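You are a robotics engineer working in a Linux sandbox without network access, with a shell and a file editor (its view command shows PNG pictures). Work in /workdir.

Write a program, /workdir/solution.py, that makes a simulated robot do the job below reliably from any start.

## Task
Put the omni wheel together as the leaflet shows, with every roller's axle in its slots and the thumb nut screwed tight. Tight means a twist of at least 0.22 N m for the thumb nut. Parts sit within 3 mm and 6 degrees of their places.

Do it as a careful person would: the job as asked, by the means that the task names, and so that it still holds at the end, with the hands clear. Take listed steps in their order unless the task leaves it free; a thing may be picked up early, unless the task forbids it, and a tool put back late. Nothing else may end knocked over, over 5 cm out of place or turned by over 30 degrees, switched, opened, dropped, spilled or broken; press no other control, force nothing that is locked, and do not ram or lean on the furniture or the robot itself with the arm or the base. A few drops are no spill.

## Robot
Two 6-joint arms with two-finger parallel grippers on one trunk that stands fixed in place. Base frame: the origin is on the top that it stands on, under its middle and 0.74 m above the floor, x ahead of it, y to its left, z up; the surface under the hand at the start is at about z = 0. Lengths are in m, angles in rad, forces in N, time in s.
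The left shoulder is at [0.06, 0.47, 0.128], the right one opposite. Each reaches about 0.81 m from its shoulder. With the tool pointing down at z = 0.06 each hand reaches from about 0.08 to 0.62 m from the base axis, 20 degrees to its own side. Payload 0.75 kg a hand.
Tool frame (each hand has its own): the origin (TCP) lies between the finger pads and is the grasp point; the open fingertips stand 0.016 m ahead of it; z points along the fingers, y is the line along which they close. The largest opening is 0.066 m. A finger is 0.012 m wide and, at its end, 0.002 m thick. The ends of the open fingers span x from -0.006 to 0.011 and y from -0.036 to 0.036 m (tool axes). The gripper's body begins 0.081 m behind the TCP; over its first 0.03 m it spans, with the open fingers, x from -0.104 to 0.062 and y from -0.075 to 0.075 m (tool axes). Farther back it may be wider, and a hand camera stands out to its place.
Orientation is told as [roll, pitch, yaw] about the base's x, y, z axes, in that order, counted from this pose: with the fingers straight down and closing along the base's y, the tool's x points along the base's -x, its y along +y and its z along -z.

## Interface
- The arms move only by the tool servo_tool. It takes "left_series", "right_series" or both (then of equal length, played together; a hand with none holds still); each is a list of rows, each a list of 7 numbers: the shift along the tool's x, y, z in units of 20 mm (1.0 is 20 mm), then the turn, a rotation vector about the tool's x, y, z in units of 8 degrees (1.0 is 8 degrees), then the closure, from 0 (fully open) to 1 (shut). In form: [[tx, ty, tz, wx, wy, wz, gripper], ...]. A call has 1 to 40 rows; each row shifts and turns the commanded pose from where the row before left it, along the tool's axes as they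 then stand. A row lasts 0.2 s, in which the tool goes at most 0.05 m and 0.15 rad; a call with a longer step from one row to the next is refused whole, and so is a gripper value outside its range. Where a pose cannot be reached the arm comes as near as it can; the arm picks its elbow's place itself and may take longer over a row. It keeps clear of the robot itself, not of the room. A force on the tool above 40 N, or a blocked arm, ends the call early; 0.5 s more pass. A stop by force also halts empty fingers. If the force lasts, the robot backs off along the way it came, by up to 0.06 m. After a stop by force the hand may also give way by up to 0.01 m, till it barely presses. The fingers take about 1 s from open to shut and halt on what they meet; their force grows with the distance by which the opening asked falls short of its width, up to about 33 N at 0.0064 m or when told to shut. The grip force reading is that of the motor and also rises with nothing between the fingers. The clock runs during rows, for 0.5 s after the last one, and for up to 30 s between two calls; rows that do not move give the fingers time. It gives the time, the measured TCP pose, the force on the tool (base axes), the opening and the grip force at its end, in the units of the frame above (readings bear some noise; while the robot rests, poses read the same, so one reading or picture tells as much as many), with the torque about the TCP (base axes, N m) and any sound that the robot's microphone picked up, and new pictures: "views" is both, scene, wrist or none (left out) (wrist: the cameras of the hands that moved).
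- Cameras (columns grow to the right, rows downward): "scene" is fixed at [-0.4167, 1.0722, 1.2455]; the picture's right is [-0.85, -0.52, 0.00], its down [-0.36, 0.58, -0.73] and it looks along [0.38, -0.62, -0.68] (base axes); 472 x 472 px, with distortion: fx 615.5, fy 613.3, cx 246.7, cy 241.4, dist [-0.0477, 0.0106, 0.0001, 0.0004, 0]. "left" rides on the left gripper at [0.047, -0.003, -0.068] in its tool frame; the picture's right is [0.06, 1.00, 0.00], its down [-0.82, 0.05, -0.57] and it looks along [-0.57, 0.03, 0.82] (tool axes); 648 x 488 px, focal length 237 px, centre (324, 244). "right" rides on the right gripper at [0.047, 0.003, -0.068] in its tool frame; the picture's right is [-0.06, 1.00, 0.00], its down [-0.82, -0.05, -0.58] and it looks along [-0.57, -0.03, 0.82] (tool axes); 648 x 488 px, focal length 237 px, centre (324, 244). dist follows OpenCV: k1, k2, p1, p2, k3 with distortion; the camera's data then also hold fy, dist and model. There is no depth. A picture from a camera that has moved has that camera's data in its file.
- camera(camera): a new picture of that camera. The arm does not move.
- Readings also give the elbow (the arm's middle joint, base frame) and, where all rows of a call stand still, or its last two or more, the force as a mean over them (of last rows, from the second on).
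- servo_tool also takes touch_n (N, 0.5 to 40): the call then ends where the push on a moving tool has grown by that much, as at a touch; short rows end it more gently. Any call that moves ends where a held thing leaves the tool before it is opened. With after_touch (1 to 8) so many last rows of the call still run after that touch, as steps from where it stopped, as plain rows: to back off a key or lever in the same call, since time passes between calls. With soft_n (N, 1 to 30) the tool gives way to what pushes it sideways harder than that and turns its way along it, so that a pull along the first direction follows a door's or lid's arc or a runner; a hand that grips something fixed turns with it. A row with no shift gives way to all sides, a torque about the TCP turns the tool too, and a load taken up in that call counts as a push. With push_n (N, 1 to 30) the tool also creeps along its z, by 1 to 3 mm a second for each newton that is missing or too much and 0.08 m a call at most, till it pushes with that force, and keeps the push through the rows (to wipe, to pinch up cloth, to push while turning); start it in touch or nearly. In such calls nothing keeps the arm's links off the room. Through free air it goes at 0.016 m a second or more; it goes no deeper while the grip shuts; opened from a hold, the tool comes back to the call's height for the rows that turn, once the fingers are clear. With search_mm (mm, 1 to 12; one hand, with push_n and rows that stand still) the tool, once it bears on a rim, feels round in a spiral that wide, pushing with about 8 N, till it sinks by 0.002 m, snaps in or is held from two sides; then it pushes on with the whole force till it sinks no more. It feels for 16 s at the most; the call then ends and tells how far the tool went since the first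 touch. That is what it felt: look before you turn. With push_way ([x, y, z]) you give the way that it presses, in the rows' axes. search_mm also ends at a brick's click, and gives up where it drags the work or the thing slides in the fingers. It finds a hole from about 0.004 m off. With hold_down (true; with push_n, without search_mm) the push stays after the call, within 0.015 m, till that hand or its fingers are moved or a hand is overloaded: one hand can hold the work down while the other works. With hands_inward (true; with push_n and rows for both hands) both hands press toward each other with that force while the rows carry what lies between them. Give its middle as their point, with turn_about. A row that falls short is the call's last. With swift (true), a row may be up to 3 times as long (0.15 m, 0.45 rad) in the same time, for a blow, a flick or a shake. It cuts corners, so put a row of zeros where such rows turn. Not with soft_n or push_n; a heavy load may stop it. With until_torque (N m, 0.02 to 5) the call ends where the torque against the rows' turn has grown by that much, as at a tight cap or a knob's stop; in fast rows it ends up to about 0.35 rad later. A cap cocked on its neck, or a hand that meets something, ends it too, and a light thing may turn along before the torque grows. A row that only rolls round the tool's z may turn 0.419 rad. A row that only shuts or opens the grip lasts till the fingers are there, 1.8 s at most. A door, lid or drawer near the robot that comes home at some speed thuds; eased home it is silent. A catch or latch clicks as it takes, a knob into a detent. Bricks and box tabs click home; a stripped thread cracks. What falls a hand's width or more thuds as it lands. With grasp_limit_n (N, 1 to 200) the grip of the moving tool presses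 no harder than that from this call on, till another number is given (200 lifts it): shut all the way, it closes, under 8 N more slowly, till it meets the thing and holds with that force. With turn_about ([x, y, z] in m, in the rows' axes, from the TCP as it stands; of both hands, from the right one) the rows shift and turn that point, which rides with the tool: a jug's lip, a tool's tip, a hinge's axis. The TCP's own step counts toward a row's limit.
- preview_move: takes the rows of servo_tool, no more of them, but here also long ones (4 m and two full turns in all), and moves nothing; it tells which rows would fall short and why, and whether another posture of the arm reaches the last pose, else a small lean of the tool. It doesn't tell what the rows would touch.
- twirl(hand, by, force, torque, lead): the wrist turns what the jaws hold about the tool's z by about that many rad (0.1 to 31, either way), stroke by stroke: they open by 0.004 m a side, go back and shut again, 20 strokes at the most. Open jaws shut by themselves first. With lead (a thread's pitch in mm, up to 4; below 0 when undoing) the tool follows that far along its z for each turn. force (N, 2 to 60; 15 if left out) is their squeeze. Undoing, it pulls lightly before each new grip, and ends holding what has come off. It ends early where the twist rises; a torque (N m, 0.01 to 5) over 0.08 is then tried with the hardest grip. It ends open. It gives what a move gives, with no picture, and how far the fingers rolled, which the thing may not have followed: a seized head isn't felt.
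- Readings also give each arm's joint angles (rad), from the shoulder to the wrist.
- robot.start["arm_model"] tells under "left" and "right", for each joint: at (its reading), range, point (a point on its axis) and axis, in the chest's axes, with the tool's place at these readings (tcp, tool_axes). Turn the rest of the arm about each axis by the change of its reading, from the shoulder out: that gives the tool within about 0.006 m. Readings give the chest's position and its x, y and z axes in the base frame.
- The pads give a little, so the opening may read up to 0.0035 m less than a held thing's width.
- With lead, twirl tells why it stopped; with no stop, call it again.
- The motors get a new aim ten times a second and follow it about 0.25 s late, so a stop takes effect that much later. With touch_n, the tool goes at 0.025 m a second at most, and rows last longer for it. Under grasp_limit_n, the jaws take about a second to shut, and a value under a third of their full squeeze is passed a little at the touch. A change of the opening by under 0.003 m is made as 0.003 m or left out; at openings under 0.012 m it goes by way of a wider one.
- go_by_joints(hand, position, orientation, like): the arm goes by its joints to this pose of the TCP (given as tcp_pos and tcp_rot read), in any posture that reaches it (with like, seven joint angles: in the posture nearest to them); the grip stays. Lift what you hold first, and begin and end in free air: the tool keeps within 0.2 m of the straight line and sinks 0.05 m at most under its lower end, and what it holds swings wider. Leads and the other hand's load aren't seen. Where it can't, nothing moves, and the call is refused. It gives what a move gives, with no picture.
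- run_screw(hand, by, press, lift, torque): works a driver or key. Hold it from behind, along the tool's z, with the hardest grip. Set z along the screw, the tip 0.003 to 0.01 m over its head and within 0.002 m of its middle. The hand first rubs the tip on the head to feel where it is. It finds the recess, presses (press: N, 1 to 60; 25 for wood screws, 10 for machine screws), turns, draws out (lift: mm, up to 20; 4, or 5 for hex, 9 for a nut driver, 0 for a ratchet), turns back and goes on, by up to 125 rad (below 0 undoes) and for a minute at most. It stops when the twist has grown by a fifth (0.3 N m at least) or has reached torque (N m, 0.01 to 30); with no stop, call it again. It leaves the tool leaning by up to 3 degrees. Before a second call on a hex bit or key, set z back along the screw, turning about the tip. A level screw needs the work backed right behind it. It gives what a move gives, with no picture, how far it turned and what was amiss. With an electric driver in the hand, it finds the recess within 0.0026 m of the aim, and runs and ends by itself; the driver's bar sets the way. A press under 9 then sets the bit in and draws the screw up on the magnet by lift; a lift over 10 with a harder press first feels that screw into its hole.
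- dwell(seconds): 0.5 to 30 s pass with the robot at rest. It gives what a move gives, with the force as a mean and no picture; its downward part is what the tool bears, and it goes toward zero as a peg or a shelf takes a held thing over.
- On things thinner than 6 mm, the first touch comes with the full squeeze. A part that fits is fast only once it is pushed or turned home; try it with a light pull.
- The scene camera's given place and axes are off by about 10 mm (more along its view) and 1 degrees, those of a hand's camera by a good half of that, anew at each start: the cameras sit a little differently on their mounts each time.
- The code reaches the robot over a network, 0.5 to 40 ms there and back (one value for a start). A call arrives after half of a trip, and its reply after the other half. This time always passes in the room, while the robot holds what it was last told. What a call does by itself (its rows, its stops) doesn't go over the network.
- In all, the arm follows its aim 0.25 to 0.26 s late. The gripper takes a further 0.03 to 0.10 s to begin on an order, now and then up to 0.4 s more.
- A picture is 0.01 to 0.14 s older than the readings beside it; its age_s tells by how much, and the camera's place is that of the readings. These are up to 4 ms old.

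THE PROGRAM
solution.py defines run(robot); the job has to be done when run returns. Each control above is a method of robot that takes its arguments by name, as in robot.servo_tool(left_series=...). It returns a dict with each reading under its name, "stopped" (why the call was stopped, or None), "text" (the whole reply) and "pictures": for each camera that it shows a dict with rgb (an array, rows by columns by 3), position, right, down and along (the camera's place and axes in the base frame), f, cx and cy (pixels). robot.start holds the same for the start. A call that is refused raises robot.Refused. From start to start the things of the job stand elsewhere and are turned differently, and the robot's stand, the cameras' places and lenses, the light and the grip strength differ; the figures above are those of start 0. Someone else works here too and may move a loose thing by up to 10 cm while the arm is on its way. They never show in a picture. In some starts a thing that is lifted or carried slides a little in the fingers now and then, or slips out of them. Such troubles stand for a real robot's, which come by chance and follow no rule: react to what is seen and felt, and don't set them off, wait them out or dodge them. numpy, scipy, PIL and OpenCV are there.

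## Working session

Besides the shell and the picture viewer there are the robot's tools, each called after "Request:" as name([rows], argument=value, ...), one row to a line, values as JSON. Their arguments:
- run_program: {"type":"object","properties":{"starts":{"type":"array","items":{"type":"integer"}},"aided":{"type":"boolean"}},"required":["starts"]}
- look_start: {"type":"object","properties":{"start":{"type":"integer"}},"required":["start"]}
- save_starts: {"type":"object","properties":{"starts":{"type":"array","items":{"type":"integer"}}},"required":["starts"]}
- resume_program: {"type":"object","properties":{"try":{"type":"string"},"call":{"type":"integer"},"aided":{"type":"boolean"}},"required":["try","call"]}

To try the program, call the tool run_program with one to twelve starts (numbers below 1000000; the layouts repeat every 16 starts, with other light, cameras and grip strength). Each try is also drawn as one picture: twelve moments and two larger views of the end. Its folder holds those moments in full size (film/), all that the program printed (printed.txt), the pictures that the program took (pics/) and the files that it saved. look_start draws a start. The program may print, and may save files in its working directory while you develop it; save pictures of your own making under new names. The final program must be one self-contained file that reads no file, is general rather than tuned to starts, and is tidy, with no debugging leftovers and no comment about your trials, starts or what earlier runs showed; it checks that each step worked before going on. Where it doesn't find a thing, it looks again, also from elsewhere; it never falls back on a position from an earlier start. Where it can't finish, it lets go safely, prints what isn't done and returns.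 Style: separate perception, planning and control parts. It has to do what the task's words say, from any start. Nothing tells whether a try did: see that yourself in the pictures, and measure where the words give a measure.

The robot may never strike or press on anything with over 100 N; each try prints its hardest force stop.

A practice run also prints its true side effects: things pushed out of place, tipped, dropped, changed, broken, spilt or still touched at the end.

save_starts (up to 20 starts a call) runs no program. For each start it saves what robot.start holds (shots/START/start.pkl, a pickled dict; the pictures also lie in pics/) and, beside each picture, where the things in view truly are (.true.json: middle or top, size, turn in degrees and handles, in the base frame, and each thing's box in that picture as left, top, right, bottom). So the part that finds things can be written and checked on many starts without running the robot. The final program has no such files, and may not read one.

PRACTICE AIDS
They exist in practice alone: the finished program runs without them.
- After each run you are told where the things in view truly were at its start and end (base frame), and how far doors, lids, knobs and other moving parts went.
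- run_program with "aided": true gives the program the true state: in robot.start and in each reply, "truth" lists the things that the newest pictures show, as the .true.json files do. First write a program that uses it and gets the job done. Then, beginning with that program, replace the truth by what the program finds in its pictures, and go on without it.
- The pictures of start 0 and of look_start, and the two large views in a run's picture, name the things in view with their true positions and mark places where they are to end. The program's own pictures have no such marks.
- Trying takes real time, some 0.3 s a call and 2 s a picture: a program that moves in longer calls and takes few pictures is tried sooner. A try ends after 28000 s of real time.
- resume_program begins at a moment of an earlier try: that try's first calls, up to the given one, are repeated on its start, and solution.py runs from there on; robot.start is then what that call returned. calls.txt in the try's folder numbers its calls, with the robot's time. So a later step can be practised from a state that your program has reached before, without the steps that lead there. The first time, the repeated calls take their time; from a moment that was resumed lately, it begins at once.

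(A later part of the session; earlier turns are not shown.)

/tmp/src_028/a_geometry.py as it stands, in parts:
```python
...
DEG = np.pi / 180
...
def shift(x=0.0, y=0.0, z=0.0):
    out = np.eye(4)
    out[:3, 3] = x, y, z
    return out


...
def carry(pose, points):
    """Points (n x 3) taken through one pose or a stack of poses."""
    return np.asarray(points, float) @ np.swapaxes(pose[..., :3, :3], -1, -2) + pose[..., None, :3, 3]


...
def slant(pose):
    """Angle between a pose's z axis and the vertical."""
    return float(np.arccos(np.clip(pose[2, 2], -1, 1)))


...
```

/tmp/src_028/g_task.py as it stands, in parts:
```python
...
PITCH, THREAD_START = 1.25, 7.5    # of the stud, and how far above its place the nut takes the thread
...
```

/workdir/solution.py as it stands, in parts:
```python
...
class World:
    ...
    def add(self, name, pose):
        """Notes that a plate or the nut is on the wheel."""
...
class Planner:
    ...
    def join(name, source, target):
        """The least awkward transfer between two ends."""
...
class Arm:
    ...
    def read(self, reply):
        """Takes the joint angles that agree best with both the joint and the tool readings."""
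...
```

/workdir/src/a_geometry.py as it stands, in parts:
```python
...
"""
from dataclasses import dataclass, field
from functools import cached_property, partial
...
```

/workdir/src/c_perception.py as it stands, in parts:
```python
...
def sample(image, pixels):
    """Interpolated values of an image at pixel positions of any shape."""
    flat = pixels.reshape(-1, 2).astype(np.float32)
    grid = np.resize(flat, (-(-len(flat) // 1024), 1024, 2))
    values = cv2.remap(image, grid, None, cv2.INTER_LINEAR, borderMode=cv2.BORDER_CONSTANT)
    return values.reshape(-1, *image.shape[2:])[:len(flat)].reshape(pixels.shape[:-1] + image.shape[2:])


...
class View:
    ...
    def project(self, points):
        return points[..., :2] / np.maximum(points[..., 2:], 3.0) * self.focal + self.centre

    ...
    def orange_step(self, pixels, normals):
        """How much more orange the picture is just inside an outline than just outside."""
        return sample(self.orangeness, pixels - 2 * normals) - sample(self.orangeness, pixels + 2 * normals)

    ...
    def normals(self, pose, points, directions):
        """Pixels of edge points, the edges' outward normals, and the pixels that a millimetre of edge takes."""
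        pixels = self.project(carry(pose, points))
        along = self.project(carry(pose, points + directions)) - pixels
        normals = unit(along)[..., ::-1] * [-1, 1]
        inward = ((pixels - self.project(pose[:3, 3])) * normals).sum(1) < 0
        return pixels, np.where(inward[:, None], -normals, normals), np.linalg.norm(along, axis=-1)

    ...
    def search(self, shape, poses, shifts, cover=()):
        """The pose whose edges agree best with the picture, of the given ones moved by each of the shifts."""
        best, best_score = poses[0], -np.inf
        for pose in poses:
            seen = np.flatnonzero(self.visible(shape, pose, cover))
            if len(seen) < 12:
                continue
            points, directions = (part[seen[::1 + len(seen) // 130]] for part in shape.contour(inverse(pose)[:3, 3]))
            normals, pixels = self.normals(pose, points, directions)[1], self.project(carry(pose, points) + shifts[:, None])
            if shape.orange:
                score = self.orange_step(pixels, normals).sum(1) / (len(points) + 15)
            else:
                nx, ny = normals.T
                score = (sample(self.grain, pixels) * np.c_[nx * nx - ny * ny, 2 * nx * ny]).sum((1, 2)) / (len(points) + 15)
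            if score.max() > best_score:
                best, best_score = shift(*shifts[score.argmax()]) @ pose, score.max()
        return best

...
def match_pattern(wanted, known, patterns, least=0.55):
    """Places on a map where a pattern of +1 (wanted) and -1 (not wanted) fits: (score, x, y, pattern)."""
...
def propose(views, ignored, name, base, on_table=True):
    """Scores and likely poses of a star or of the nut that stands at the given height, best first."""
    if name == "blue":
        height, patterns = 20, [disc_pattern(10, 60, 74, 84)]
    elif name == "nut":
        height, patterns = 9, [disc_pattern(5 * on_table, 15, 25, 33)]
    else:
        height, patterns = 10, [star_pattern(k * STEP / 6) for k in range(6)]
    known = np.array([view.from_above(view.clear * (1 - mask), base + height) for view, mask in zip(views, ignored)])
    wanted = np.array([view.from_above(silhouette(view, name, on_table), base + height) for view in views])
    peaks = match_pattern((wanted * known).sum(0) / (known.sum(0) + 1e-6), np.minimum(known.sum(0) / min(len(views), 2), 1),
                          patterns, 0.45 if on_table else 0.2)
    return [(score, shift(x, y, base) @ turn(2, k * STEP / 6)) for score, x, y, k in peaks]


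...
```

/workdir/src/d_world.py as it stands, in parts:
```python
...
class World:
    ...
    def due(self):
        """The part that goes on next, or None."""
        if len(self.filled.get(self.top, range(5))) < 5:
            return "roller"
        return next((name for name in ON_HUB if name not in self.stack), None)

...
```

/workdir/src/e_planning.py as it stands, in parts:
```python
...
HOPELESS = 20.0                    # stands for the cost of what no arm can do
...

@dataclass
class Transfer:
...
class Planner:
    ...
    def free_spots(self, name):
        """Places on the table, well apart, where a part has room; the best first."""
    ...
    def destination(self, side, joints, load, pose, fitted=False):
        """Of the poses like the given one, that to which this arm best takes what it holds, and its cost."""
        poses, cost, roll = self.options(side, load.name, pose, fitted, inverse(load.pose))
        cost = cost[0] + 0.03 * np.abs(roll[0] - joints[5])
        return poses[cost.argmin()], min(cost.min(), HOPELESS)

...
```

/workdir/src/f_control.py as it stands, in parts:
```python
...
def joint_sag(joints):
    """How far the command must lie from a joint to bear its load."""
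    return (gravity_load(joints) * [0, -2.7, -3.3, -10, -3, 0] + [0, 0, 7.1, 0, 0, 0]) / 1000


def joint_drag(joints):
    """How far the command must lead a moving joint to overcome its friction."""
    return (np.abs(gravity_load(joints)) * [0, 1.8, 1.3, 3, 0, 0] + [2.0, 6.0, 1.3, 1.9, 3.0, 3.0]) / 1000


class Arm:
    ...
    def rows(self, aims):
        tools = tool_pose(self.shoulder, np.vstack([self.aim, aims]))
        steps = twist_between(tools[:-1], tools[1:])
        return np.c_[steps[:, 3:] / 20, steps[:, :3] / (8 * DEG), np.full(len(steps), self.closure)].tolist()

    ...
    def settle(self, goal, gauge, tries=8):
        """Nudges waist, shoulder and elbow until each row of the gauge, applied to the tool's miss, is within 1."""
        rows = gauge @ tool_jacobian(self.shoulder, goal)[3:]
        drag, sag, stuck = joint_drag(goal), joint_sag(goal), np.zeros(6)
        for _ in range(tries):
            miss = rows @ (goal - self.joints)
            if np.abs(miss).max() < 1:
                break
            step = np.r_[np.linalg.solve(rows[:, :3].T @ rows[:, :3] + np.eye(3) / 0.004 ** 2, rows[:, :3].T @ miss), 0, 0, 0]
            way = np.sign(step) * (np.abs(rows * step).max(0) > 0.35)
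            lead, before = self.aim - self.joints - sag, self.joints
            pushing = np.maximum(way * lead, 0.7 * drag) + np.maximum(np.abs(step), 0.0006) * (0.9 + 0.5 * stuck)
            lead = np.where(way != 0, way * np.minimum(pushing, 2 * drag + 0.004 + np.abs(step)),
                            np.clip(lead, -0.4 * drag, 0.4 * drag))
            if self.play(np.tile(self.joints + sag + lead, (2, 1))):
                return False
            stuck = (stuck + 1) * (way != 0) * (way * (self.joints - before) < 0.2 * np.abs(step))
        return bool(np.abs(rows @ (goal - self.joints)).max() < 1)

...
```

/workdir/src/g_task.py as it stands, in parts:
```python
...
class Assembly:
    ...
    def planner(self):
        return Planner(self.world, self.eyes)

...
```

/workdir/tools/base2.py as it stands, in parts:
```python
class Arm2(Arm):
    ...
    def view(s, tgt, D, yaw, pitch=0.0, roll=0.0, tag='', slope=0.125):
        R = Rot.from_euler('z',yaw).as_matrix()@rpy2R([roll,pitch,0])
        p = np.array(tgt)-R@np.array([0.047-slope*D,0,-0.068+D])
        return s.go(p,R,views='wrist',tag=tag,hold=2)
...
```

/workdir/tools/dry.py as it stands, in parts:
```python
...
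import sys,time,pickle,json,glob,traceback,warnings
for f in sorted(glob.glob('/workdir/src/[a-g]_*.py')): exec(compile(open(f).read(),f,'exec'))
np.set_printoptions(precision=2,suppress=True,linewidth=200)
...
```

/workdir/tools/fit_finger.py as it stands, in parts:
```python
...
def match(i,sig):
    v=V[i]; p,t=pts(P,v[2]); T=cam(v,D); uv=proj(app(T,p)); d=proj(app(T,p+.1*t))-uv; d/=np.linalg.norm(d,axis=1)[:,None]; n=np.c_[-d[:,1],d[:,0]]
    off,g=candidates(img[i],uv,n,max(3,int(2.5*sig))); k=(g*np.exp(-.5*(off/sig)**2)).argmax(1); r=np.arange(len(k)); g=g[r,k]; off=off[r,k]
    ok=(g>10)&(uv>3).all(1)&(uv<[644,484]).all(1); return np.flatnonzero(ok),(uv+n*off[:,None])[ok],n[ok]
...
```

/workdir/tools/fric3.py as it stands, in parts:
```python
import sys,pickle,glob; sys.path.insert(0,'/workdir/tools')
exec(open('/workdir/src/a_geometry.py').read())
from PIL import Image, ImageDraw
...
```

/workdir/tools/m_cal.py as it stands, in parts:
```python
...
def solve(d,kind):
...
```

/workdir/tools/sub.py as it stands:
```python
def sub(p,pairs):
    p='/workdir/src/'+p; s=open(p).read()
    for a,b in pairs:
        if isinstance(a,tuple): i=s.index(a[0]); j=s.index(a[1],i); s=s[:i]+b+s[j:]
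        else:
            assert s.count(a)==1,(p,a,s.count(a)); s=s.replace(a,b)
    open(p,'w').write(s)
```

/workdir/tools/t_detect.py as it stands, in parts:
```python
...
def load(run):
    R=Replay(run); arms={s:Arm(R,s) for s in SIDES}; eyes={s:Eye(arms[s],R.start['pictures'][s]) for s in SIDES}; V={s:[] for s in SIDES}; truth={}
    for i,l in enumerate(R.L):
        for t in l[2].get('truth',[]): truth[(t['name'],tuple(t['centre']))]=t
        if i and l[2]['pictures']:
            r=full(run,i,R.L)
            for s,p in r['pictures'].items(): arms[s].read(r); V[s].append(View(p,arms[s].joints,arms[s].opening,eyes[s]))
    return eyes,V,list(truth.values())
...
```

```bash
cd /workdir/tools; cat > final.py <<'EOF'
# builds the clean program: strips the development notes, checks for unused names and long lines
import ast,glob,re,sys
src=''.join(open(f).read() for f in sorted(glob.glob('/workdir/src/[a-g]_*.py')))
src=''.join(l for l in src.splitlines(True) if not re.match(r'\s*(note|watch)\(',l))
src=re.sub(r'\n{4,}','\n\n\n',src).rstrip()+'\n'
src=re.sub(r'([^\n])\n\n(# =====)',lambda m:m.group(1)+'\n\n\n'+m.group(2),src)
tree=ast.parse(src)
loads={}
for n in ast.walk(tree):
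    if isinstance(n,ast.Name) and isinstance(n.ctx,ast.Load): loads[n.id]=loads.get(n.id,0)+1
    if isinstance(n,ast.Attribute) and isinstance(n.ctx,ast.Load): loads[n.attr]=loads.get(n.attr,0)+1
import builtins
defined=set(dir(builtins))
for n in ast.walk(tree):
    if isinstance(n,(ast.FunctionDef,ast.ClassDef)):
        defined.add(n.name)
        if n.name not in loads and not n.name.startswith('__') and n.name!='run': print('unused def',n.name)
    if isinstance(n,ast.alias):
        a=n.asname or n.name; defined.add(a)
        if a not in loads: print('unused import',a)
    if isinstance(n,ast.Name) and isinstance(n.ctx,ast.Store): defined.add(n.id)
    if isinstance(n,ast.arg): defined.add(n.arg)
    if isinstance(n,ast.ExceptHandler) and n.name: defined.add(n.name)
    if isinstance(n,ast.Attribute) and isinstance(n.ctx,ast.Store) and n.attr not in loads: print('unused attr',n.attr)
    if isinstance(n,ast.FunctionDef):
        used={m.id for m in ast.walk(n) if isinstance(m,ast.Name) and isinstance(m.ctx,ast.Load)}
        st={m.id for m in ast.walk(n) if isinstance(m,ast.Name) and isinstance(m.ctx,ast.Store)}|{m.arg for m in ast.walk(n) if isinstance(m,ast.arg)}
        for a in st-used-{'_','self'}: print('unused local',n.name,a)
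for n in tree.body:
    if isinstance(n,ast.Assign):
        for m in ast.walk(n.targets[0]):
            if isinstance(m,ast.Name) and m.id not in loads: print('unused global',m.id)
for n in ast.walk(tree):
    if isinstance(n,ast.Name) and n.id not in defined: print('undefined',n.id,n.lineno)
for i,l in enumerate(src.splitlines(),1):
    if len(l)>120: print('long',i,len(l),l.strip()[:150])
open(sys.argv[1] if len(sys.argv)>1 else '/workdir/solution.py','w').write(src); print(len(src.splitlines()),'lines')
EOF
python3 final.py /tmp/final.py
```

```text
unused import field
long 519 126 agree = (strength > 5) & (np.abs(miss) < np.maximum(0.6, (0.45 if shape.orange else 0.25) * self.focal / depth[:, 0]))
long 537 124 normals, pixels = self.normals(pose, points, directions)[1], self.project(carry(pose, points) + shifts[:, None])
long 542 125 score = (sample(self.grain, pixels) * np.c_[nx * nx - ny * ny, 2 * nx * ny]).sum((1, 2)) / (len(points) + 15)
long 663 124 peaks = match_pattern((wanted * known).sum(0) / (known.sum(0) + 1e-6), np.minimum(known.sum(0) / min(len(views), 2), 1),
long 914 124 return name == self.due() and centred and slant(pose) < 4 * DEG and -3 < height < 3 + THREAD_START * (name == "nut")
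long 1021 122 return view.eye.mount @ best.pose if best.support > (0.42 if shape.orange else 0.55) and best.count > 19 else None
long 1341 131 costs = np.array([[way.cost for way in row] for row in ways]) * [1 + 0.2 * (name == self.world.top) for name, _ in pockets]
long 1587 126 step = np.r_[np.linalg.solve(rows[:, :3].T @ rows[:, :3] + np.eye(3) / 0.004 ** 2, rows[:, :3].T @ miss), 0, 0, 0]
long 2140 126 ends = {key: planner.destination(hand.side, hand.arm.joints, hand.load, place, True) for key, place in places.items()}
long 2155 128 ends = [planner.destination(hand.side, hand.arm.joints, hand.load, spot) for spot in planner.free_spots(hand.load.name)]
2234 lines
```

```bash
cd /workdir/tools; cat > e_tmp.py <<'EOF'
from sub import sub
sub('a_geometry.py',[('dataclass, field','dataclass')])
sub('c_perception.py',[
('''        agree = (strength > 5) & (np.abs(miss) < np.maximum(0.6, (0.45 if shape.orange else 0.25) * self.focal / depth[:, 0]))
''','''        tolerance = np.maximum(0.6, (0.45 if shape.orange else 0.25) * self.focal / depth[:, 0])
        agree = (strength > 5) & (np.abs(miss) < tolerance)
'''),
(('''            normals, pixels = self.normals(pose, points, directions)[1]''','''            if score.max() > best_score'''),
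'''            normals = self.normals(pose, points, directions)[1]
            pixels = self.project(carry(pose, points) + shifts[:, None])
            if shape.orange:
                agreement = self.orange_step(pixels, normals)
            else:
                nx, ny = normals.T
                agreement = (sample(self.grain, pixels) * np.c_[nx * nx - ny * ny, 2 * nx * ny]).sum(2)
            score = agreement.sum(1) / (len(points) + 15)
'''),
(('''    peaks = match_pattern((wanted * known)''','''    return [(score, shift(x, y, base)'''),
'''    share, seen = (wanted * known).sum(0) / (known.sum(0) + 1e-6), np.minimum(known.sum(0) / min(len(views), 2), 1)
    peaks = match_pattern(share, seen, patterns, 0.45 if on_table else 0.2)
'''),
])
sub('d_world.py',[
('''        return name == self.due() and centred and slant(pose) < 4 * DEG and -3 < height < 3 + THREAD_START * (name == "nut")
''','''        seated = slant(pose) < 4 * DEG and -3 < height < 3 + THREAD_START * (name == "nut")
        return name == self.due() and centred and seated
'''),
('''        return view.eye.mount @ best.pose if best.support > (0.42 if shape.orange else 0.55) and best.count > 19 else None
''','''        if best.support <= (0.42 if shape.orange else 0.55) or best.count < 20:
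            return None
        return view.eye.mount @ best.pose
'''),
])
sub('e_planning.py',[
('''        costs = np.array([[way.cost for way in row] for row in ways]) * [1 + 0.2 * (name == self.world.top) for name, _ in pockets]
        later = [2 * HOPELESS * (name != self.world.top) for name, _ in pockets]
        return [(*pockets[p], ways[r][p]) for r, p in zip(*linear_sum_assignment(costs + later))]
''','''        costs = np.array([[way.cost for way in row] for row in ways])
        costs = np.where([name == self.world.top for name, _ in pockets], 1.2 * costs, costs + 2 * HOPELESS)
        return [(*pockets[p], ways[r][p]) for r, p in zip(*linear_sum_assignment(costs))]
'''),
])
sub('f_control.py',[
('''            step = np.r_[np.linalg.solve(rows[:, :3].T @ rows[:, :3] + np.eye(3) / 0.004 ** 2, rows[:, :3].T @ miss), 0, 0, 0]
''','''            step = np.r_[np.linalg.solve(big.T @ big + np.eye(3) / 0.004 ** 2, big.T @ miss), 0, 0, 0]
'''),
('''        drag, sag, stuck = joint_drag(goal), joint_sag(goal), np.zeros(6)
''','''        big, drag, sag, stuck = rows[:, :3], joint_drag(goal), joint_sag(goal), np.zeros(6)
'''),
])
sub('g_task.py',[
('''        ends = {key: planner.destination(hand.side, hand.arm.joints, hand.load, place, True) for key, place in places.items()}
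''','''        ends = {key: planner.destination(hand.side, hand.arm.joints, hand.load, place, True)
                for key, place in places.items()}
'''),
('''        ends = [planner.destination(hand.side, hand.arm.joints, hand.load, spot) for spot in planner.free_spots(hand.load.name)]
''','''        ends = [planner.destination(hand.side, hand.arm.joints, hand.load, spot)
                for spot in planner.free_spots(hand.load.name)]
'''),
])
EOF
python3 e_tmp.py; python3 final.py /tmp/final.py; python3 dry.py "3" 1; ./build.sh tools/p_main.py
```

```text
2242 lines
3 1 OK  elbow 0.89 fine 0.96 room 23  l0.9 l0.9 l1.2 r1.0 r0.9 lbl0.4 l0.4 l0.5 r0.6 r0.5 r0.6 rbl1.3 rnu1.3 brace2.1 44s
```

Request:
run_program(starts=[100,101,102,103,104,105,106,107,108,109,110,111])

```text
start 100: the program ran to its end; ended at 1037 s after 491 calls; force stops 0; side effects: none; picture: runs/031_start100/film.png
truly, at the start (base frame, m): wheel hub middle [0.387, 0.028, 0.042], turned -165.0 degrees; blue hub plate middle [0.199, 0.014, 0.021], turned 120.0 degrees; black hub plate middle [0.096, -0.278, 0.012], turned -162.0 degrees; roller middle [0.171, 0.18, 0.021], turned -4.0 degrees; roller middle [0.229, 0.176, 0.021], turned -4.0 degrees; roller middle [0.287, 0.172, 0.021], turned -4.0 degrees; roller middle [0.345, 0.169, 0.021], turned 176.0 degrees; roller middle [0.403, 0.165, 0.021], turned 176.0 degrees; roller middle [0.212, -0.16, 0.021], turned 0.0 degrees; roller middle [0.27, -0.16, 0.021], turned 0.0 degrees; roller middle [0.328, -0.16, 0.021], turned 0.0 degrees; roller middle [0.386, -0.16, 0.021], turned 180.0 degrees; roller middle [0.444, -0.16, 0.021], turned 180.0 degrees; thumb nut middle [0.387, -0.087, 0.007], turned 177.0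 degrees; roller holder middle [0.328, -0.16, 0.011], turned -90.0 degrees; roller holder middle [0.287, 0.172, 0.011], turned -94.0 degrees
truly, at the end (base frame, m): wheel hub middle [0.106, -0.094, 0.042], turned -71.0 degrees; blue hub plate middle [0.107, -0.095, 0.039], turned 144.0 degrees; black hub plate middle [0.107, -0.096, 0.06], turned 108.0 degrees; roller middle [0.158, -0.095, 0.015], turned 0.0 degrees; roller middle [0.122, -0.045, 0.015], turned -107.0 degrees; roller middle [0.09, -0.045, 0.045], turned -72.0 degrees; roller middle [0.149, -0.125, 0.045], turned 144.0 degrees; roller middle [0.149, -0.064, 0.045], turned -144.0 degrees; roller middle [0.091, -0.144, 0.045], turned 73.0 degrees; roller middle [0.055, -0.095, 0.045], turned 0.0 degrees; roller middle [0.064, -0.065, 0.015], turned -35.0 degrees; thumb nut middle [0.107, -0.095, 0.079], turned 36.0 degrees; roller holder middle [0.286, 0.174, 0.011], turned -94.0 degrees; roller holder middle [0.325, -0.162, 0.011], turned -90.0 degrees
The wheel is assembled and its nut is tight.
491 1037s END real 2094

start 101: the program ran to its end; ended at 1077 s after 551 calls; force stops 0; side effects: none; picture: runs/031_start101/film.png
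truly, at the start (base frame, m): wheel hub middle [0.324, 0.035, 0.042], turned 171.0 degrees; blue hub plate middle [0.234, 0.404, 0.021], turned 28.0 degrees; black hub plate middle [0.37, -0.349, 0.012], turned -61.0 degrees; roller middle [0.211, 0.187, 0.021], turned 9.0 degrees; roller middle [0.268, 0.196, 0.021], turned 9.0 degrees; roller middle [0.326, 0.205, 0.021], turned 9.0 degrees; roller middle [0.384, 0.214, 0.021], turned -171.0 degrees; roller middle [0.441, 0.224, 0.021], turned -171.0 degrees; roller middle [0.226, -0.117, 0.021], turned -1.0 degrees; roller middle [0.284, -0.118, 0.021], turned -1.0 degrees; roller middle [0.342, -0.119, 0.021], turned -1.0 degrees; roller middle [0.4, -0.12, 0.021], turned 179.0 degrees; roller middle [0.458, -0.121, 0.021], turned 179.0 degrees; thumb nut middle [0.071, -0.094, 0.007], turned -46.0 degrees; roller holder middle [0.326, 0.205, 0.011], turned -81.0 degrees; roller holder middle [0.342, -0.119, 0.011], turned -91.0 degrees
truly, at the end (base frame, m): wheel hub middle [0.333, 0.028, 0.042], turned 157.0 degrees; blue hub plate middle [0.332, 0.028, 0.039], turned -131.0 degrees; black hub plate middle [0.332, 0.027, 0.06], turned 50.0 degrees; roller middle [0.336, 0.08, 0.015], turned -95.0 degrees; roller middle [0.366, 0.068, 0.045], turned 49.0 degrees; roller middle [0.383, 0.04, 0.015], turned 13.0 degrees; roller middle [0.284, 0.048, 0.015], turned -23.0 degrees; roller middle [0.305, 0.072, 0.045], turned 121.0 degrees; roller middle [0.298, -0.011, 0.015], turned 49.0 degrees; roller middle [0.328, -0.023, 0.045], turned 85.0 degrees; roller middle [0.38, 0.008, 0.045], turned -22.0 degrees; roller middle [0.359, -0.016, 0.015], turned 121.0 degrees; roller middle [0.282, 0.016, 0.045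], turned -166.0 degrees; thumb nut middle [0.332, 0.028, 0.079], turned -45.0 degrees; roller holder middle [0.326, 0.205, 0.011], turned -81.0 degrees; roller holder middle [0.342, -0.119, 0.011], turned -91.0 degrees
Setback: the fingers do not get down to the nut
The wheel is assembled and its nut is tight.
551 1077s END real 2190

start 102: the program ran to its end; ended at 1117 s after 553 calls; force stops 0; side effects: none; picture: runs/031_start102/film.png
truly, at the start (base frame, m): wheel hub middle [0.137, 0.072, 0.042], turned -88.0 degrees; blue hub plate middle [0.35, 0.397, 0.021], turned 43.0 degrees; black hub plate middle [0.021, -0.294, 0.012], turned 11.0 degrees; roller middle [0.121, 0.242, 0.021], turned -2.0 degrees; roller middle [0.179, 0.239, 0.021], turned -2.0 degrees; roller middle [0.237, 0.237, 0.021], turned -2.0 degrees; roller middle [0.296, 0.234, 0.021], turned 178.0 degrees; roller middle [0.354, 0.232, 0.021], turned 178.0 degrees; roller middle [0.101, -0.135, 0.021], turned 14.0 degrees; roller middle [0.157, -0.121, 0.021], turned 14.0 degrees; roller middle [0.213, -0.107, 0.021], turned 14.0 degrees; roller middle [0.27, -0.093, 0.021], turned -166.0 degrees; roller middle [0.326, -0.079, 0.021], turned -166.0 degrees; thumb nut middle [0.313, -0.001, 0.007], turned 174.0 degrees; wheel leaflet middle [0.489, 0.02, 0.133], turned -89.0 degrees; roller holder middle [0.214, -0.107, 0.011], turned -76.0 degrees
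truly, at the end (base frame, m): wheel hub middle [0.25, 0.067, 0.042], turned -95.0 degrees; blue hub plate middle [0.25, 0.065, 0.039], turned -23.0 degrees; black hub plate middle [0.251, 0.065, 0.06], turned 157.0 degrees; roller middle [0.284, 0.104, 0.015], turned -132.0 degrees; roller middle [0.223, 0.11, 0.015], turned -59.0 degrees; roller middle [0.3, 0.076, 0.045], turned 13.0 degrees; roller middle [0.297, 0.044, 0.015], turned 156.0 degrees; roller middle [0.255, 0.116, 0.045], turned -95.0 degrees; roller middle [0.202, 0.085, 0.045], turned -23.0 degrees; roller middle [0.244, 0.013, 0.015], turned 85.0 degrees; roller middle [0.276, 0.02, 0.045], turned -59.0 degrees; roller middle [0.199, 0.054, 0.015], turned -167.0 degrees; roller middle [0.215, 0.026, 0.045], turned 49.0 degrees; thumb nut middle [0.25, 0.065, 0.079], turned -123.0 degrees; roller holder middle [0.238, 0.238, 0.011], turned -93.0 degrees; roller holder middle [0.213, -0.107, 0.011], turned -76.0 degrees
Setback: the right arm was stopped: stopped in row 8 (right hand): the held thing left the tool; the commanded pose is now the measured one
The wheel is assembled and its nut is tight.
553 1117s END real 2257

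start 103: the program ran to its end; ended at 985 s after 490 calls; force stops 0; side effects: none; picture: runs/031_start103/film.png
truly, at the start (base frame, m): wheel hub middle [0.195, 0.051, 0.042], turned 33.0 degrees; blue hub plate middle [0.25, 0.407, 0.021], turned 6.0 degrees; black hub plate middle [0.129, -0.304, 0.012], turned 68.0 degrees; roller middle [0.072, 0.232, 0.021], turned -6.0 degrees; roller middle [0.129, 0.227, 0.021], turned -6.0 degrees; roller middle [0.187, 0.221, 0.021], turned -6.0 degrees; roller middle [0.246, 0.215, 0.021], turned 174.0 degrees; roller middle [0.303, 0.209, 0.021], turned 174.0 degrees; roller middle [0.17, -0.119, 0.021], turned 8.0 degrees; roller middle [0.228, -0.111, 0.021], turned 8.0 degrees; roller middle [0.285, -0.104, 0.021], turned 8.0 degrees; roller middle [0.344, -0.096, 0.021], turned -172.0 degrees; roller middle [0.401, -0.088, 0.021], turned -172.0 degrees; thumb nut middle [0.487, -0.19, 0.007], turned -25.0 degrees; roller holder middle [0.286, -0.104, 0.011], turned -82.0 degrees; wheel leaflet middle [0.552, 0.074, 0.133], turned -91.0 degrees
truly, at the end (base frame, m): wheel hub middle [0.199, 0.04, 0.042], turned 15.0 degrees; blue hub plate middle [0.2, 0.04, 0.039], turned 15.0 degrees; black hub plate middle [0.2, 0.042, 0.06], turned -93.0 degrees; roller middle [0.203, 0.092, 0.015], turned -93.0 degrees; roller middle [0.233, 0.08, 0.045], turned 51.0 degrees; roller middle [0.25, 0.054, 0.015], turned -166.0 degrees; roller middle [0.172, 0.084, 0.045], turned -57.0 degrees; roller middle [0.151, 0.059, 0.015], turned -21.0 degrees; roller middle [0.167, 0.0, 0.015], turned 51.0 degrees; roller middle [0.248, 0.021, 0.045], turned -21.0 degrees; roller middle [0.228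, -0.003, 0.015], turned 123.0 degrees; roller middle [0.15, 0.027, 0.045], turned 14.0 degrees; roller middle [0.197, -0.012, 0.045], turned 87.0 degrees; thumb nut middle [0.2, 0.04, 0.079], turned 35.0 degrees; roller holder middle [0.186, 0.222, 0.011], turned -96.0 degrees; roller holder middle [0.284, -0.105, 0.011], turned -82.0 degrees
The wheel is assembled and its nut is tight.
490 985s END real 2019

start 104: the program ran to its end; ended at 1014 s after 541 calls; force stops 0; side effects: none; picture: runs/031_start104/film.png
truly, at the start (base frame, m): wheel hub middle [0.343, -0.015, 0.042], turned -164.0 degrees; blue hub plate middle [0.245, 0.417, 0.021], turned -131.0 degrees; black hub plate middle [0.285, -0.371, 0.012], turned 134.0 degrees; roller middle [0.234, 0.251, 0.021], turned -29.0 degrees; roller middle [0.285, 0.223, 0.021], turned -29.0 degrees; roller middle [0.336, 0.195, 0.021], turned -29.0 degrees; roller middle [0.387, 0.166, 0.021], turned 151.0 degrees; roller middle [0.438, 0.138, 0.021], turned 151.0 degrees; roller middle [0.204, -0.189, 0.021], turned 10.0 degrees; roller middle [0.261, -0.178, 0.021], turned 10.0 degrees; roller middle [0.318, -0.168, 0.021], turned 10.0 degrees; roller middle [0.376, -0.158, 0.021], turned -170.0 degrees; roller middle [0.433, -0.147, 0.021], turned -170.0 degrees; roller holder middle [0.318, -0.168, 0.011], turned -80.0 degrees; roller holder middle [0.336, 0.195, 0.011], turned -119.0 degrees; wheel leaflet middle [0.611, 0.068, 0.133], turned -88.0 degrees
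truly, at the end (base frame, m): wheel hub middle [0.346, -0.009, 0.042], turned -174.0 degrees; blue hub plate middle [0.345, -0.009, 0.039], turned 41.0 degrees; black hub plate middle [0.345, -0.011, 0.06], turned 78.0 degrees; roller middle [0.324, 0.038, 0.015], turned -66.0 degrees; roller middle [0.356, 0.042, 0.045], turned -103.0 degrees; roller middle [0.397, -0.004, 0.045], turned -175.0 degrees; roller middle [0.3, 0.018, 0.045], turned -31.0 degrees; roller middle [0.306, -0.044, 0.045], turned 42.0 degrees; roller middle [0.293, -0.014, 0.015], turned 6.0 degrees; roller middle [0.39, -0.035, 0.015], turned -30.0 degrees; roller middle [0.334, -0.06, 0.015], turned 78.0 degrees; roller middle [0.365, -0.056, 0.045], turned 113.0 degrees; thumb nut middle [0.345, -0.009, 0.079], turned 134.0 degrees; roller holder middle [0.332, 0.198, 0.011], turned -119.0 degrees; roller holder middle [0.315, -0.17, 0.011], turned -80.0 degrees
The wheel is assembled and its nut is tight.
541 1014s END real 2104

start 105: the program ran to its end; ended at 1119 s after 537 calls; force stops 0; side effects: none; picture: runs/031_start105/film.png
truly, at the start (base frame, m): wheel hub middle [0.181, 0.131, 0.042], turned 67.0 degrees; blue hub plate middle [0.331, 0.461, 0.021], turned 114.0 degrees; black hub plate middle [0.185, -0.24, 0.012], turned 32.0 degrees; roller middle [0.2, 0.27, 0.021], turned 0.0 degrees; roller middle [0.258, 0.27, 0.021], turned 0.0 degrees; roller middle [0.316, 0.271, 0.021], turned 0.0 degrees; roller middle [0.375, 0.271, 0.021], turned -180.0 degrees; roller middle [0.433, 0.272, 0.021], turned -180.0 degrees; roller middle [0.229, -0.037, 0.021], turned -11.0 degrees; roller middle [0.286, -0.048, 0.021], turned -11.0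 degrees; roller middle [0.343, -0.058, 0.021], turned -11.0 degrees; roller middle [0.401, -0.069, 0.021], turned 169.0 degrees; roller middle [0.458, -0.08, 0.021], turned 169.0 degrees; thumb nut middle [0.366, 0.076, 0.007], turned 84.0 degrees; roller holder middle [0.344, -0.058, 0.011], turned -101.0 degrees; wheel leaflet middle [0.607, 0.083, 0.133], turned -92.0 degrees
truly, at the end (base frame, m): wheel hub middle [0.183, 0.132, 0.042], turned 58.0 degrees; blue hub plate middle [0.184, 0.133, 0.039], turned 58.0 degrees; black hub plate middle [0.183, 0.135, 0.06], turned -50.0 degrees; roller middle [0.188, 0.082, 0.015], turned -85.0 degrees; roller middle [0.211, 0.177, 0.015], turned 58.0 degrees; roller middle [0.15, 0.173, 0.015], turned -50.0 degrees; roller middle [0.136, 0.114, 0.015], turned 22.0 degrees; roller middle [0.234, 0.121, 0.015], turned 166.0 degrees; roller middle [0.134, 0.146, 0.045], turned -14.0 degrees; roller middle [0.232, 0.153, 0.045], turned -158.0 degrees; roller middle [0.156, 0.09, 0.045], turned 58.0 degrees; roller middle [0.181, 0.185, 0.045], turned 94.0 degrees; roller middle [0.217, 0.094, 0.045], turned 130.0 degrees; thumb nut middle [0.184, 0.134, 0.079], turned 164.0 degrees; roller holder middle [0.314, 0.272, 0.011], turned -89.0 degrees
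Setback: the wheel is not where it was
Setback: the wheel is not where it was
The wheel is assembled and its nut is tight.
537 1119s END real 2169

start 106: the program ran to its end; ended at 1271 s after 614 calls; force stops 0; side effects: none; picture: runs/031_start106/film.png
truly, at the start (base frame, m): wheel hub middle [0.368, -0.102, 0.042], turned 177.0 degrees; blue hub plate middle [0.268, 0.25, 0.021], turned -101.0 degrees; black hub plate middle [0.248, -0.425, 0.012], turned 21.0 degrees; roller middle [0.139, 0.055, 0.021], turned -4.0 degrees; roller middle [0.197, 0.051, 0.021], turned -4.0 degrees; roller middle [0.255, 0.048, 0.021], turned -4.0 degrees; roller middle [0.314, 0.044, 0.021], turned 176.0 degrees; roller middle [0.371, 0.04, 0.021], turned 176.0 degrees; roller middle [0.23, -0.27, 0.021], turned 6.0 degrees; roller middle [0.288, -0.263, 0.021], turned 6.0 degrees; roller middle [0.346, -0.257, 0.021], turned 6.0 degrees; roller middle [0.404, -0.25, 0.021], turned -174.0 degrees; roller middle [0.462, -0.244, 0.021], turned -174.0 degrees; thumb nut middle [0.223, -0.081, 0.007], turned -149.0 degrees; roller holder middle [0.255, 0.048, 0.011], turned -94.0 degrees; roller holder middle [0.346, -0.257, 0.011], turned -84.0 degrees
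truly, at the end (base frame, m): wheel hub middle [0.373, -0.098, 0.042], turned 170.0 degrees; blue hub plate middle [0.372, -0.098, 0.039], turned -117.0 degrees; black hub plate middle [0.372, -0.097, 0.06], turned -80.0 degrees; roller middle [0.423, -0.106, 0.045], turned -9.0 degrees; roller middle [0.326, -0.122, 0.045], turned -153.0 degrees; roller middle [0.336, -0.062, 0.045], turned -45.0 degrees; roller middle [0.396, -0.052, 0.045], turned -117.0 degrees; roller middle [0.418, -0.075, 0.015], turned -154.0 degrees; roller middle [0.348, -0.144, 0.015], turned -118.0 degrees; roller middle [0.365, -0.046, 0.015], turned -82.0 degrees; roller middle [0.321, -0.089, 0.015], turned -10.0 degrees; roller middle [0.408, -0.135, 0.015], turned -46.0 degrees; roller middle [0.38, -0.149, 0.045], turned -81.0 degrees; thumb nut middle [0.372, -0.098, 0.079], turned -85.0 degrees; roller holder middle [0.344, -0.258, 0.011], turned -83.0 degrees
Setback: the nut does not take the thread
Setback: the nut sits askew in the fingers
Setback: the nut is not where it was
The wheel is assembled and its nut is tight.
614 1271s END real 2488

start 107: the program ran to its end; ended at 1027 s after 527 calls; force stops 0; side effects: none; picture: runs/031_start107/film.png
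truly, at the start (base frame, m): wheel hub middle [0.16, 0.025, 0.042], turned -74.0 degrees; blue hub plate middle [0.399, 0.337, 0.021], turned 133.0 degrees; black hub plate middle [0.25, -0.303, 0.012], turned -167.0 degrees; roller middle [0.198, 0.161, 0.021], turned 1.0 degrees; roller middle [0.256, 0.162, 0.021], turned 1.0 degrees; roller middle [0.314, 0.163, 0.021], turned 1.0 degrees; roller middle [0.372, 0.163, 0.021], turned -179.0 degrees; roller middle [0.43, 0.164, 0.021], turned -179.0 degrees; roller middle [0.223, -0.125, 0.021], turned -10.0 degrees; roller middle [0.28, -0.135, 0.021], turned -10.0 degrees; roller middle [0.337, -0.145, 0.021], turned -10.0 degrees; roller middle [0.395, -0.156, 0.021], turned 170.0 degrees; roller middle [0.452, -0.166, 0.021], turned 170.0 degrees; thumb nut middle [0.125, -0.134, 0.007], turned -148.0 degrees; roller holder middle [0.314, 0.163, 0.011], turned -89.0 degrees; roller holder middle [0.337, -0.145, 0.011], turned -100.0 degrees
truly, at the end (base frame, m): wheel hub middle [0.223, 0.009, 0.042], turned -73.0 degrees; blue hub plate middle [0.224, 0.007, 0.039], turned 72.0 degrees; black hub plate middle [0.225, 0.007, 0.06], turned -179.0 degrees; roller middle [0.266, 0.038, 0.045], turned 36.0 degrees; roller middle [0.182, 0.039, 0.015], turned -36.0 degrees; roller middle [0.24, 0.056, 0.015], turned 71.0 degrees; roller middle [0.207, 0.057, 0.045], turned 108.0 degrees; roller middle [0.266, -0.023, 0.045], turned 144.0 degrees; roller middle [0.181, -0.023, 0.015], turned 35.0 degrees; roller middle [0.239, -0.043, 0.015], turned 107.0 degrees; roller middle [0.172, 0.007, 0.045], turned 1.0 degrees; roller middle [0.208, -0.042, 0.045], turned 72.0 degrees; thumb nut middle [0.223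, 0.007, 0.079], turned -64.0 degrees; roller holder middle [0.311, 0.164, 0.011], turned -89.0 degrees; roller holder middle [0.336, -0.146, 0.011], turned -100.0 degrees
The wheel is assembled and its nut is tight.
527 1027s END real 2269

start 108: the program ran to its end; ended at 958 s after 490 calls; force stops 0; side effects: none; picture: runs/031_start108/film.png
truly, at the start (base frame, m): wheel hub middle [0.191, -0.004, 0.042], turned 116.0 degrees; blue hub plate middle [0.454, 0.311, 0.021], turned 7.0 degrees; black hub plate middle [0.151, -0.301, 0.012], turned 91.0 degrees; roller middle [0.132, 0.163, 0.021], turned -7.0 degrees; roller middle [0.189, 0.156, 0.021], turned -7.0 degrees; roller middle [0.247, 0.149, 0.021], turned -7.0 degrees; roller middle [0.305, 0.143, 0.021], turned 173.0 degrees; roller middle [0.363, 0.136, 0.021], turned 173.0 degrees; roller middle [0.219, -0.164, 0.021], turned 4.0 degrees; roller middle [0.277, -0.16, 0.021], turned 4.0 degrees; roller middle [0.335, -0.156, 0.021], turned 4.0 degrees; roller middle [0.394, -0.152, 0.021], turned -176.0 degrees; roller middle [0.451, -0.148, 0.021], turned -176.0 degrees; thumb nut middle [0.431, -0.066, 0.007], turned 34.0 degrees; roller holder middle [0.335, -0.156, 0.011], turned -86.0 degrees; roller holder middle [0.247, 0.149, 0.011], turned -97.0 degrees
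truly, at the end (base frame, m): wheel hub middle [0.189, -0.003, 0.042], turned 110.0 degrees; blue hub plate middle [0.189, -0.002, 0.039], turned -34.0 degrees; black hub plate middle [0.187, -0.002, 0.06], turned 2.0 degrees; roller middle [0.23, 0.03, 0.015], turned -142.0 degrees; roller middle [0.202, 0.047, 0.045], turned 74.0 degrees; roller middle [0.171, 0.047, 0.015], turned -70.0 degrees; roller middle [0.241, 0.0, 0.045], turned -178.0 degrees; roller middle [0.145, 0.026, 0.045], turned -34.0 degrees; roller middle [0.207, -0.051, 0.045], turned -69.0 degrees; roller middle [0.232, -0.031, 0.015], turned 146.0 degrees; roller middle [0.137, -0.004, 0.015], turned 2.0 degrees; roller middle [0.148, -0.034, 0.045], turned -141.0 degrees; thumb nut middle [0.189, -0.002, 0.079], turned 67.0 degrees; roller holder middle [0.334, -0.156, 0.011], turned -86.0 degrees; roller holder middle [0.247, 0.151, 0.011], turned -97.0 degrees
The wheel is assembled and its nut is tight.
490 958s END real 1998

start 109: the program ran to its end; ended at 987 s after 527 calls; force stops 0; side effects: none; picture: runs/031_start109/film.png
truly, at the start (base frame, m): wheel hub middle [0.367, -0.017, 0.042], turned -91.0 degrees; blue hub plate middle [0.17, 0.268, 0.021], turned -45.0 degrees; black hub plate middle [0.208, -0.332, 0.012], turned 110.0 degrees; roller middle [0.139, 0.128, 0.021], turned -4.0 degrees; roller middle [0.197, 0.124, 0.021], turned -4.0 degrees; roller middle [0.255, 0.12, 0.021], turned -4.0 degrees; roller middle [0.314, 0.116, 0.021], turned 176.0 degrees; roller middle [0.372, 0.112, 0.021], turned 176.0 degrees; roller middle [0.155, -0.178, 0.021], turned -5.0 degrees; roller middle [0.213, -0.183, 0.021], turned -5.0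 degrees; roller middle [0.271, -0.188, 0.021], turned -5.0 degrees; roller middle [0.329, -0.193, 0.021], turned 175.0 degrees; roller middle [0.387, -0.198, 0.021], turned 175.0 degrees; thumb nut middle [0.391, -0.334, 0.007], turned -5.0 degrees; roller holder middle [0.255, 0.12, 0.011], turned -94.0 degrees; roller holder middle [0.271, -0.188, 0.011], turned -95.0 degrees
truly, at the end (base frame, m): wheel hub middle [0.242, -0.004, 0.042], turned -103.0 degrees; blue hub plate middle [0.242, -0.005, 0.039], turned -176.0 degrees; black hub plate middle [0.24, -0.005, 0.06], turned 4.0 degrees; roller middle [0.254, 0.045, 0.045], turned -103.0 degrees; roller middle [0.198, 0.022, 0.045], turned -31.0 degrees; roller middle [0.282, 0.029, 0.015], turned -139.0 degrees; roller middle [0.222, 0.043, 0.015], turned -68.0 degrees; roller middle [0.294, -0.002, 0.045], turned -176.0 degrees; roller middle [0.23, -0.056, 0.015], turned 77.0 degrees; roller middle [0.261, -0.054, 0.045], turned -68.0 degrees; roller middle [0.202, -0.039, 0.045], turned 40.0 degrees; roller middle [0.19, -0.009, 0.015], turned 5.0 degrees; roller middle [0.287, -0.032, 0.015], turned 149.0 degrees; thumb nut middle [0.242, -0.005, 0.079], turned 29.0 degrees; roller holder middle [0.27, -0.19, 0.011], turned -94.0 degrees; roller holder middle [0.256, 0.12, 0.011], turned -94.0 degrees
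The wheel is assembled and its nut is tight.
527 986s END real 2019

start 110: the program ran to its end; ended at 1084 s after 550 calls; force stops 0; side effects: none; picture: runs/031_start110/film.png
truly, at the start (base frame, m): wheel hub middle [0.363, 0.005, 0.042], turned -58.0 degrees; blue hub plate middle [0.359, 0.327, 0.021], turned 0.0 degrees; black hub plate middle [0.222, -0.319, 0.012], turned 123.0 degrees; roller middle [0.164, 0.14, 0.021], turned 3.0 degrees; roller middle [0.222, 0.144, 0.021], turned 3.0 degrees; roller middle [0.28, 0.147, 0.021], turned 3.0 degrees; roller middle [0.339, 0.151, 0.021], turned -177.0 degrees; roller middle [0.397, 0.154, 0.021], turned -177.0 degrees; roller middle [0.202, -0.137, 0.021], turned -4.0 degrees; roller middle [0.26, -0.141, 0.021], turned -4.0 degrees; roller middle [0.318, -0.145, 0.021], turned -4.0 degrees; roller middle [0.377, -0.149, 0.021], turned 176.0 degrees; roller middle [0.435, -0.152, 0.021], turned 176.0 degrees; thumb nut middle [0.053, -0.088, 0.007], turned -124.0 degrees; roller holder middle [0.318, -0.145, 0.011], turned -94.0 degrees; roller holder middle [0.28, 0.147, 0.011], turned -87.0 degrees
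truly, at the end (base frame, m): wheel hub middle [0.231, 0.008, 0.042], turned -63.0 degrees; blue hub plate middle [0.231, 0.006, 0.039], turned -63.0 degrees; black hub plate middle [0.23, 0.005, 0.06], turned 45.0 degrees; roller middle [0.268, 0.042, 0.045], turned -135.0 degrees; roller middle [0.208, 0.053, 0.045], turned -64.0 degrees; roller middle [0.283, 0.015, 0.015], turned -171.0 degrees; roller middle [0.223, -0.045, 0.045], turned 80.0 degrees; roller middle [0.18, -0.002, 0.045], turned 9.0 degrees; roller middle [0.255, -0.04, 0.015], turned 117.0 degrees; roller middle [0.195, -0.03, 0.015], turned 45.0 degrees; roller middle [0.277, -0.018, 0.045], turned 153.0 degrees; thumb nut middle [0.231, 0.007, 0.079], turned 133.0 degrees; roller holder middle [0.28, 0.148, 0.011], turned -87.0 degrees; roller holder middle [0.318, -0.146, 0.011], turned -93.0 degrees
Setback: the nut is not where it was
The wheel is assembled and its nut is tight.
550 1084s END real 2269

start 111: the program ran to its end; ended at 1223 s after 618 calls; force stops 0; side effects: none; picture: runs/031_start111/film.png
truly, at the start (base frame, m): wheel hub middle [0.34, -0.027, 0.042], turned -104.0 degrees; blue hub plate middle [0.252, 0.342, 0.021], turned 9.0 degrees; black hub plate middle [0.15, -0.295, 0.012], turned 87.0 degrees; roller middle [0.146, 0.146, 0.021], turned -5.0 degrees; roller middle [0.204, 0.141, 0.021], turned -5.0 degrees; roller middle [0.261, 0.136, 0.021], turned -5.0 degrees; roller middle [0.32, 0.131, 0.021], turned 175.0 degrees; roller middle [0.378, 0.126, 0.021], turned 175.0 degrees; roller middle [0.204, -0.161, 0.021], turned 1.0 degrees; roller middle [0.262, -0.16, 0.021], turned 1.0 degrees; roller middle [0.32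, -0.159, 0.021], turned 1.0 degrees; roller middle [0.379, -0.158, 0.021], turned -179.0 degrees; roller middle [0.437, -0.157, 0.021], turned -179.0 degrees; thumb nut middle [0.201, -0.042, 0.007], turned 20.0 degrees; roller holder middle [0.32, -0.159, 0.011], turned -89.0 degrees; roller holder middle [0.262, 0.136, 0.011], turned -95.0 degrees
truly, at the end (base frame, m): wheel hub middle [0.342, -0.016, 0.042], turned -117.0 degrees; blue hub plate middle [0.342, -0.018, 0.039], turned -117.0 degrees; black hub plate middle [0.343, -0.017, 0.06], turned -153.0 degrees; roller middle [0.365, 0.028, 0.045], turned 63.0 degrees; roller middle [0.305, 0.019, 0.045], turned -45.0 degrees; roller middle [0.334, 0.034, 0.015], turned -81.0 degrees; roller middle [0.393, -0.026, 0.045], turned 171.0 degrees; roller middle [0.318, -0.064, 0.015], turned 63.0 degrees; roller middle [0.295, -0.042, 0.045], turned 27.0 degrees; roller middle [0.29, -0.009, 0.015], turned -10.0 degrees; roller middle [0.378, -0.054, 0.015], turned 135.0 degrees; roller middle [0.35, -0.069, 0.045], turned 99.0 degrees; thumb nut middle [0.342, -0.018, 0.079], turned 103.0 degrees; roller holder middle [0.32, -0.158, 0.011], turned -89.0 degrees; roller holder middle [0.262, 0.136, 0.011], turned -95.0 degrees
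Setback: the nut does not take the thread
Setback: the nut sits askew in the fingers
Setback: the nut is not where it was
The wheel is assembled and its nut is tight.
618 1223s END real 2532
```

```bash
cd /workdir/runs; for k in 100 101 102 103 104 105 106 107 108 109 110 111; do echo "== $k"; grep -E " (nut in hand|over|down|felt|friction|SETBACK) " 031_start$k/notes.txt | grep -v "plate" | cut -c1-130; grep " twist " 031_start$k/notes.txt | tail -3 | cut -c1-60 | tr '\n' '|'; echo; done
```

```text
== 100
368 783s nut in hand [-0.6  0.1 21.5] 1.46
372 788s over [-0.2  0.4 14.8]
373 791s down [-0.4 -0.7 10.9]
375 810s felt [-2.1 -0.7  4. ]
444 953s friction 0.02
480 1012s twist 5.00 0.29 32.30 [] |481 1014s twist 10.00 0.25 32.80 [] |482 1015s twist 15.00 0.38 33.00 [] |
== 101
353 688s SETBACK the fingers do not get down to the nut
401 797s nut in hand [-0.8  0.2 21. ] 0.95
405 802s over [ 0.  -0.1 14.1]
406 805s down [0.2 0.3 8.4]
483 957s friction 0.03
540 1049s twist 27.00 0.28 32.20 [] |541 1051s twist 32.00 0.29 32.20 [] |542 1052s twist 37.00 0.35 32.20 [] |
== 102
339 672s SETBACK the right arm was stopped: stopped in row 8 (right hand): the held thing left the tool; the commanded pose is now
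393 820s nut in hand [-1.5 -0.  18.3] 0.25
402 830s over [ 1.  -0.  14.4]
403 832s down [ 0.4  0.4 10.9]
405 851s felt [0.8 0.1 7. ]
489 1006s friction 0.04
542 1093s twist 49.00 0.30 32.20 [] |543 1094s twist 54.00 0.27 32.20 [] |544 1095s twist 59.00 0.38 32.20 [] |
== 103
348 716s nut in hand [-1.3 -0.1 20.9] 0.51
351 720s over [ 0.2 -0.5 14.2]
352 723s down [-0.1  0.1  8.4]
429 877s friction 0.03
479 959s twist 22.00 0.12 31.90 [] |480 960s twist 34.00 0.32 31.90 [] |481 962s twist 39.00 0.33 31.90 [] |
== 104
381 730s nut in hand [-1.5 -0.1 20.3] 0.88
385 735s over [ 0.1 -0.1 14.4]
386 738s down [-0.1  0.3  7.6]
472 891s friction 0.03
529 983s twist 27.00 0.28 32.00 [] |530 985s twist 32.00 0.32 32.30 [] |531 986s twist 37.00 0.34 32.30 [] |
== 105
129 272s SETBACK the wheel is not where it was
150 336s SETBACK the wheel is not where it was
399 852s nut in hand [ 0.5 -0.  19.5] 0.14
404 858s over [ 0.6 -0.1 15. ]
405 861s down [0.2 0.2 7.5]
475 1004s friction -0.01
525 1088s twist 53.00 0.25 32.20 [] |526 1090s twist 58.00 0.27 32.20 [] |527 1091s twist 63.00 0.41 32.20 [] |
== 106
391 787s nut in hand [ 1.   0.3 18.3] 1.37
400 798s over [-0.2 -0.  14.3]
401 801s down [-2.1 -2.4 13.1]
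403 816s felt [-7.7 -2.1  5.6]
403 816s SETBACK the nut does not take the thread
425 876s nut in hand [-1.8 -0.9 16.2] 23.33
425 876s SETBACK the nut sits askew in the fingers
456 950s SETBACK the nut is not where it was
483 1020s nut in hand [-0.1 -0.  21.5] 1.85
489 1027s over [ 0.2  0.2 15.5]
490 1030s down [-0.2  0.6  8.2]
568 1183s friction 0.03
603 1244s twist 5.00 0.25 32.10 [] |604 1245s twist 10.00 0.32 32.10 [] |605 1246s twist 15.00 0.35 32.10 [] |
== 107
373 738s nut in hand [ 0.2 -0.1 19.8] 1.16
377 743s over [-0.2  0.1 14.9]
378 746s down [-0.3 -0.7  8.1]
457 900s friction 0.01
515 994s twist 27.00 0.27 32.30 [] |516 996s twist 32.00 0.31 32.30 [] |517 997s twist 37.00 0.33 32.30 [] |
== 108
360 711s nut in hand [-0.5 -0.1 18.2] 0.33
365 717s over [-0.1 -0.2 14.1]
366 720s down [-0.1  0.1  8. ]
441 868s friction 0.02
479 932s twist 51.00 0.28 32.10 [] |480 933s twist 56.00 0.30 32.10 [] |481 934s twist 61.00 0.36 32.10 [] |
== 109
372 708s nut in hand [-1.6 -0.1 20. ] 1.11
381 718s over [-1.  -1.1 15.1]
382 721s down [-0.5  0.3  7.8]
460 871s friction 0.01
515 958s twist 17.00 0.26 32.20 [] |516 959s twist 22.00 0.31 32.20 [] |517 960s twist 27.00 0.38 32.20 [] |
== 110
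357 700s SETBACK the nut is not where it was
403 805s nut in hand [ 0.  -0.  19.5] 0.29
408 811s over [-0.5 -0.3 15.4]
409 814s down [ 0.   0.1 12.1]
411 833s felt [-1.2  1.1  7. ]
496 986s friction 0.02
539 1057s twist 73.00 0.29 32.30 [] |540 1058s twist 78.00 0.31 32.30 [] |541 1059s twist 83.00 0.39 32.30 [] |
== 111
386 729s nut in hand [-0.2 -0.1 20.2] 1.92
395 739s over [-0.3 -0.1 15.3]
396 742s down [-1.2 -1.8 12.8]
398 753s felt [-7.2 -2.5  2. ]
398 753s SETBACK the nut does not take the thread
420 816s nut in hand [-2.8  0.1 17.8] 23.51
420 816s SETBACK the nut sits askew in the fingers
451 889s SETBACK the nut is not where it was
481 965s nut in hand [-0.1 -0.  19.6] 2.21
487 972s over [ 0.1 -0.2 14.4]
488 975s down [-0.4  0.3  8. ]
565 1124s friction 0.01
606 1193s twist 32.00 0.35 32.40 [] |607 1194s twist 37.00 0.27 32.40 [] |608 1196s twist 42.00 0.44 32.40 [] |
```

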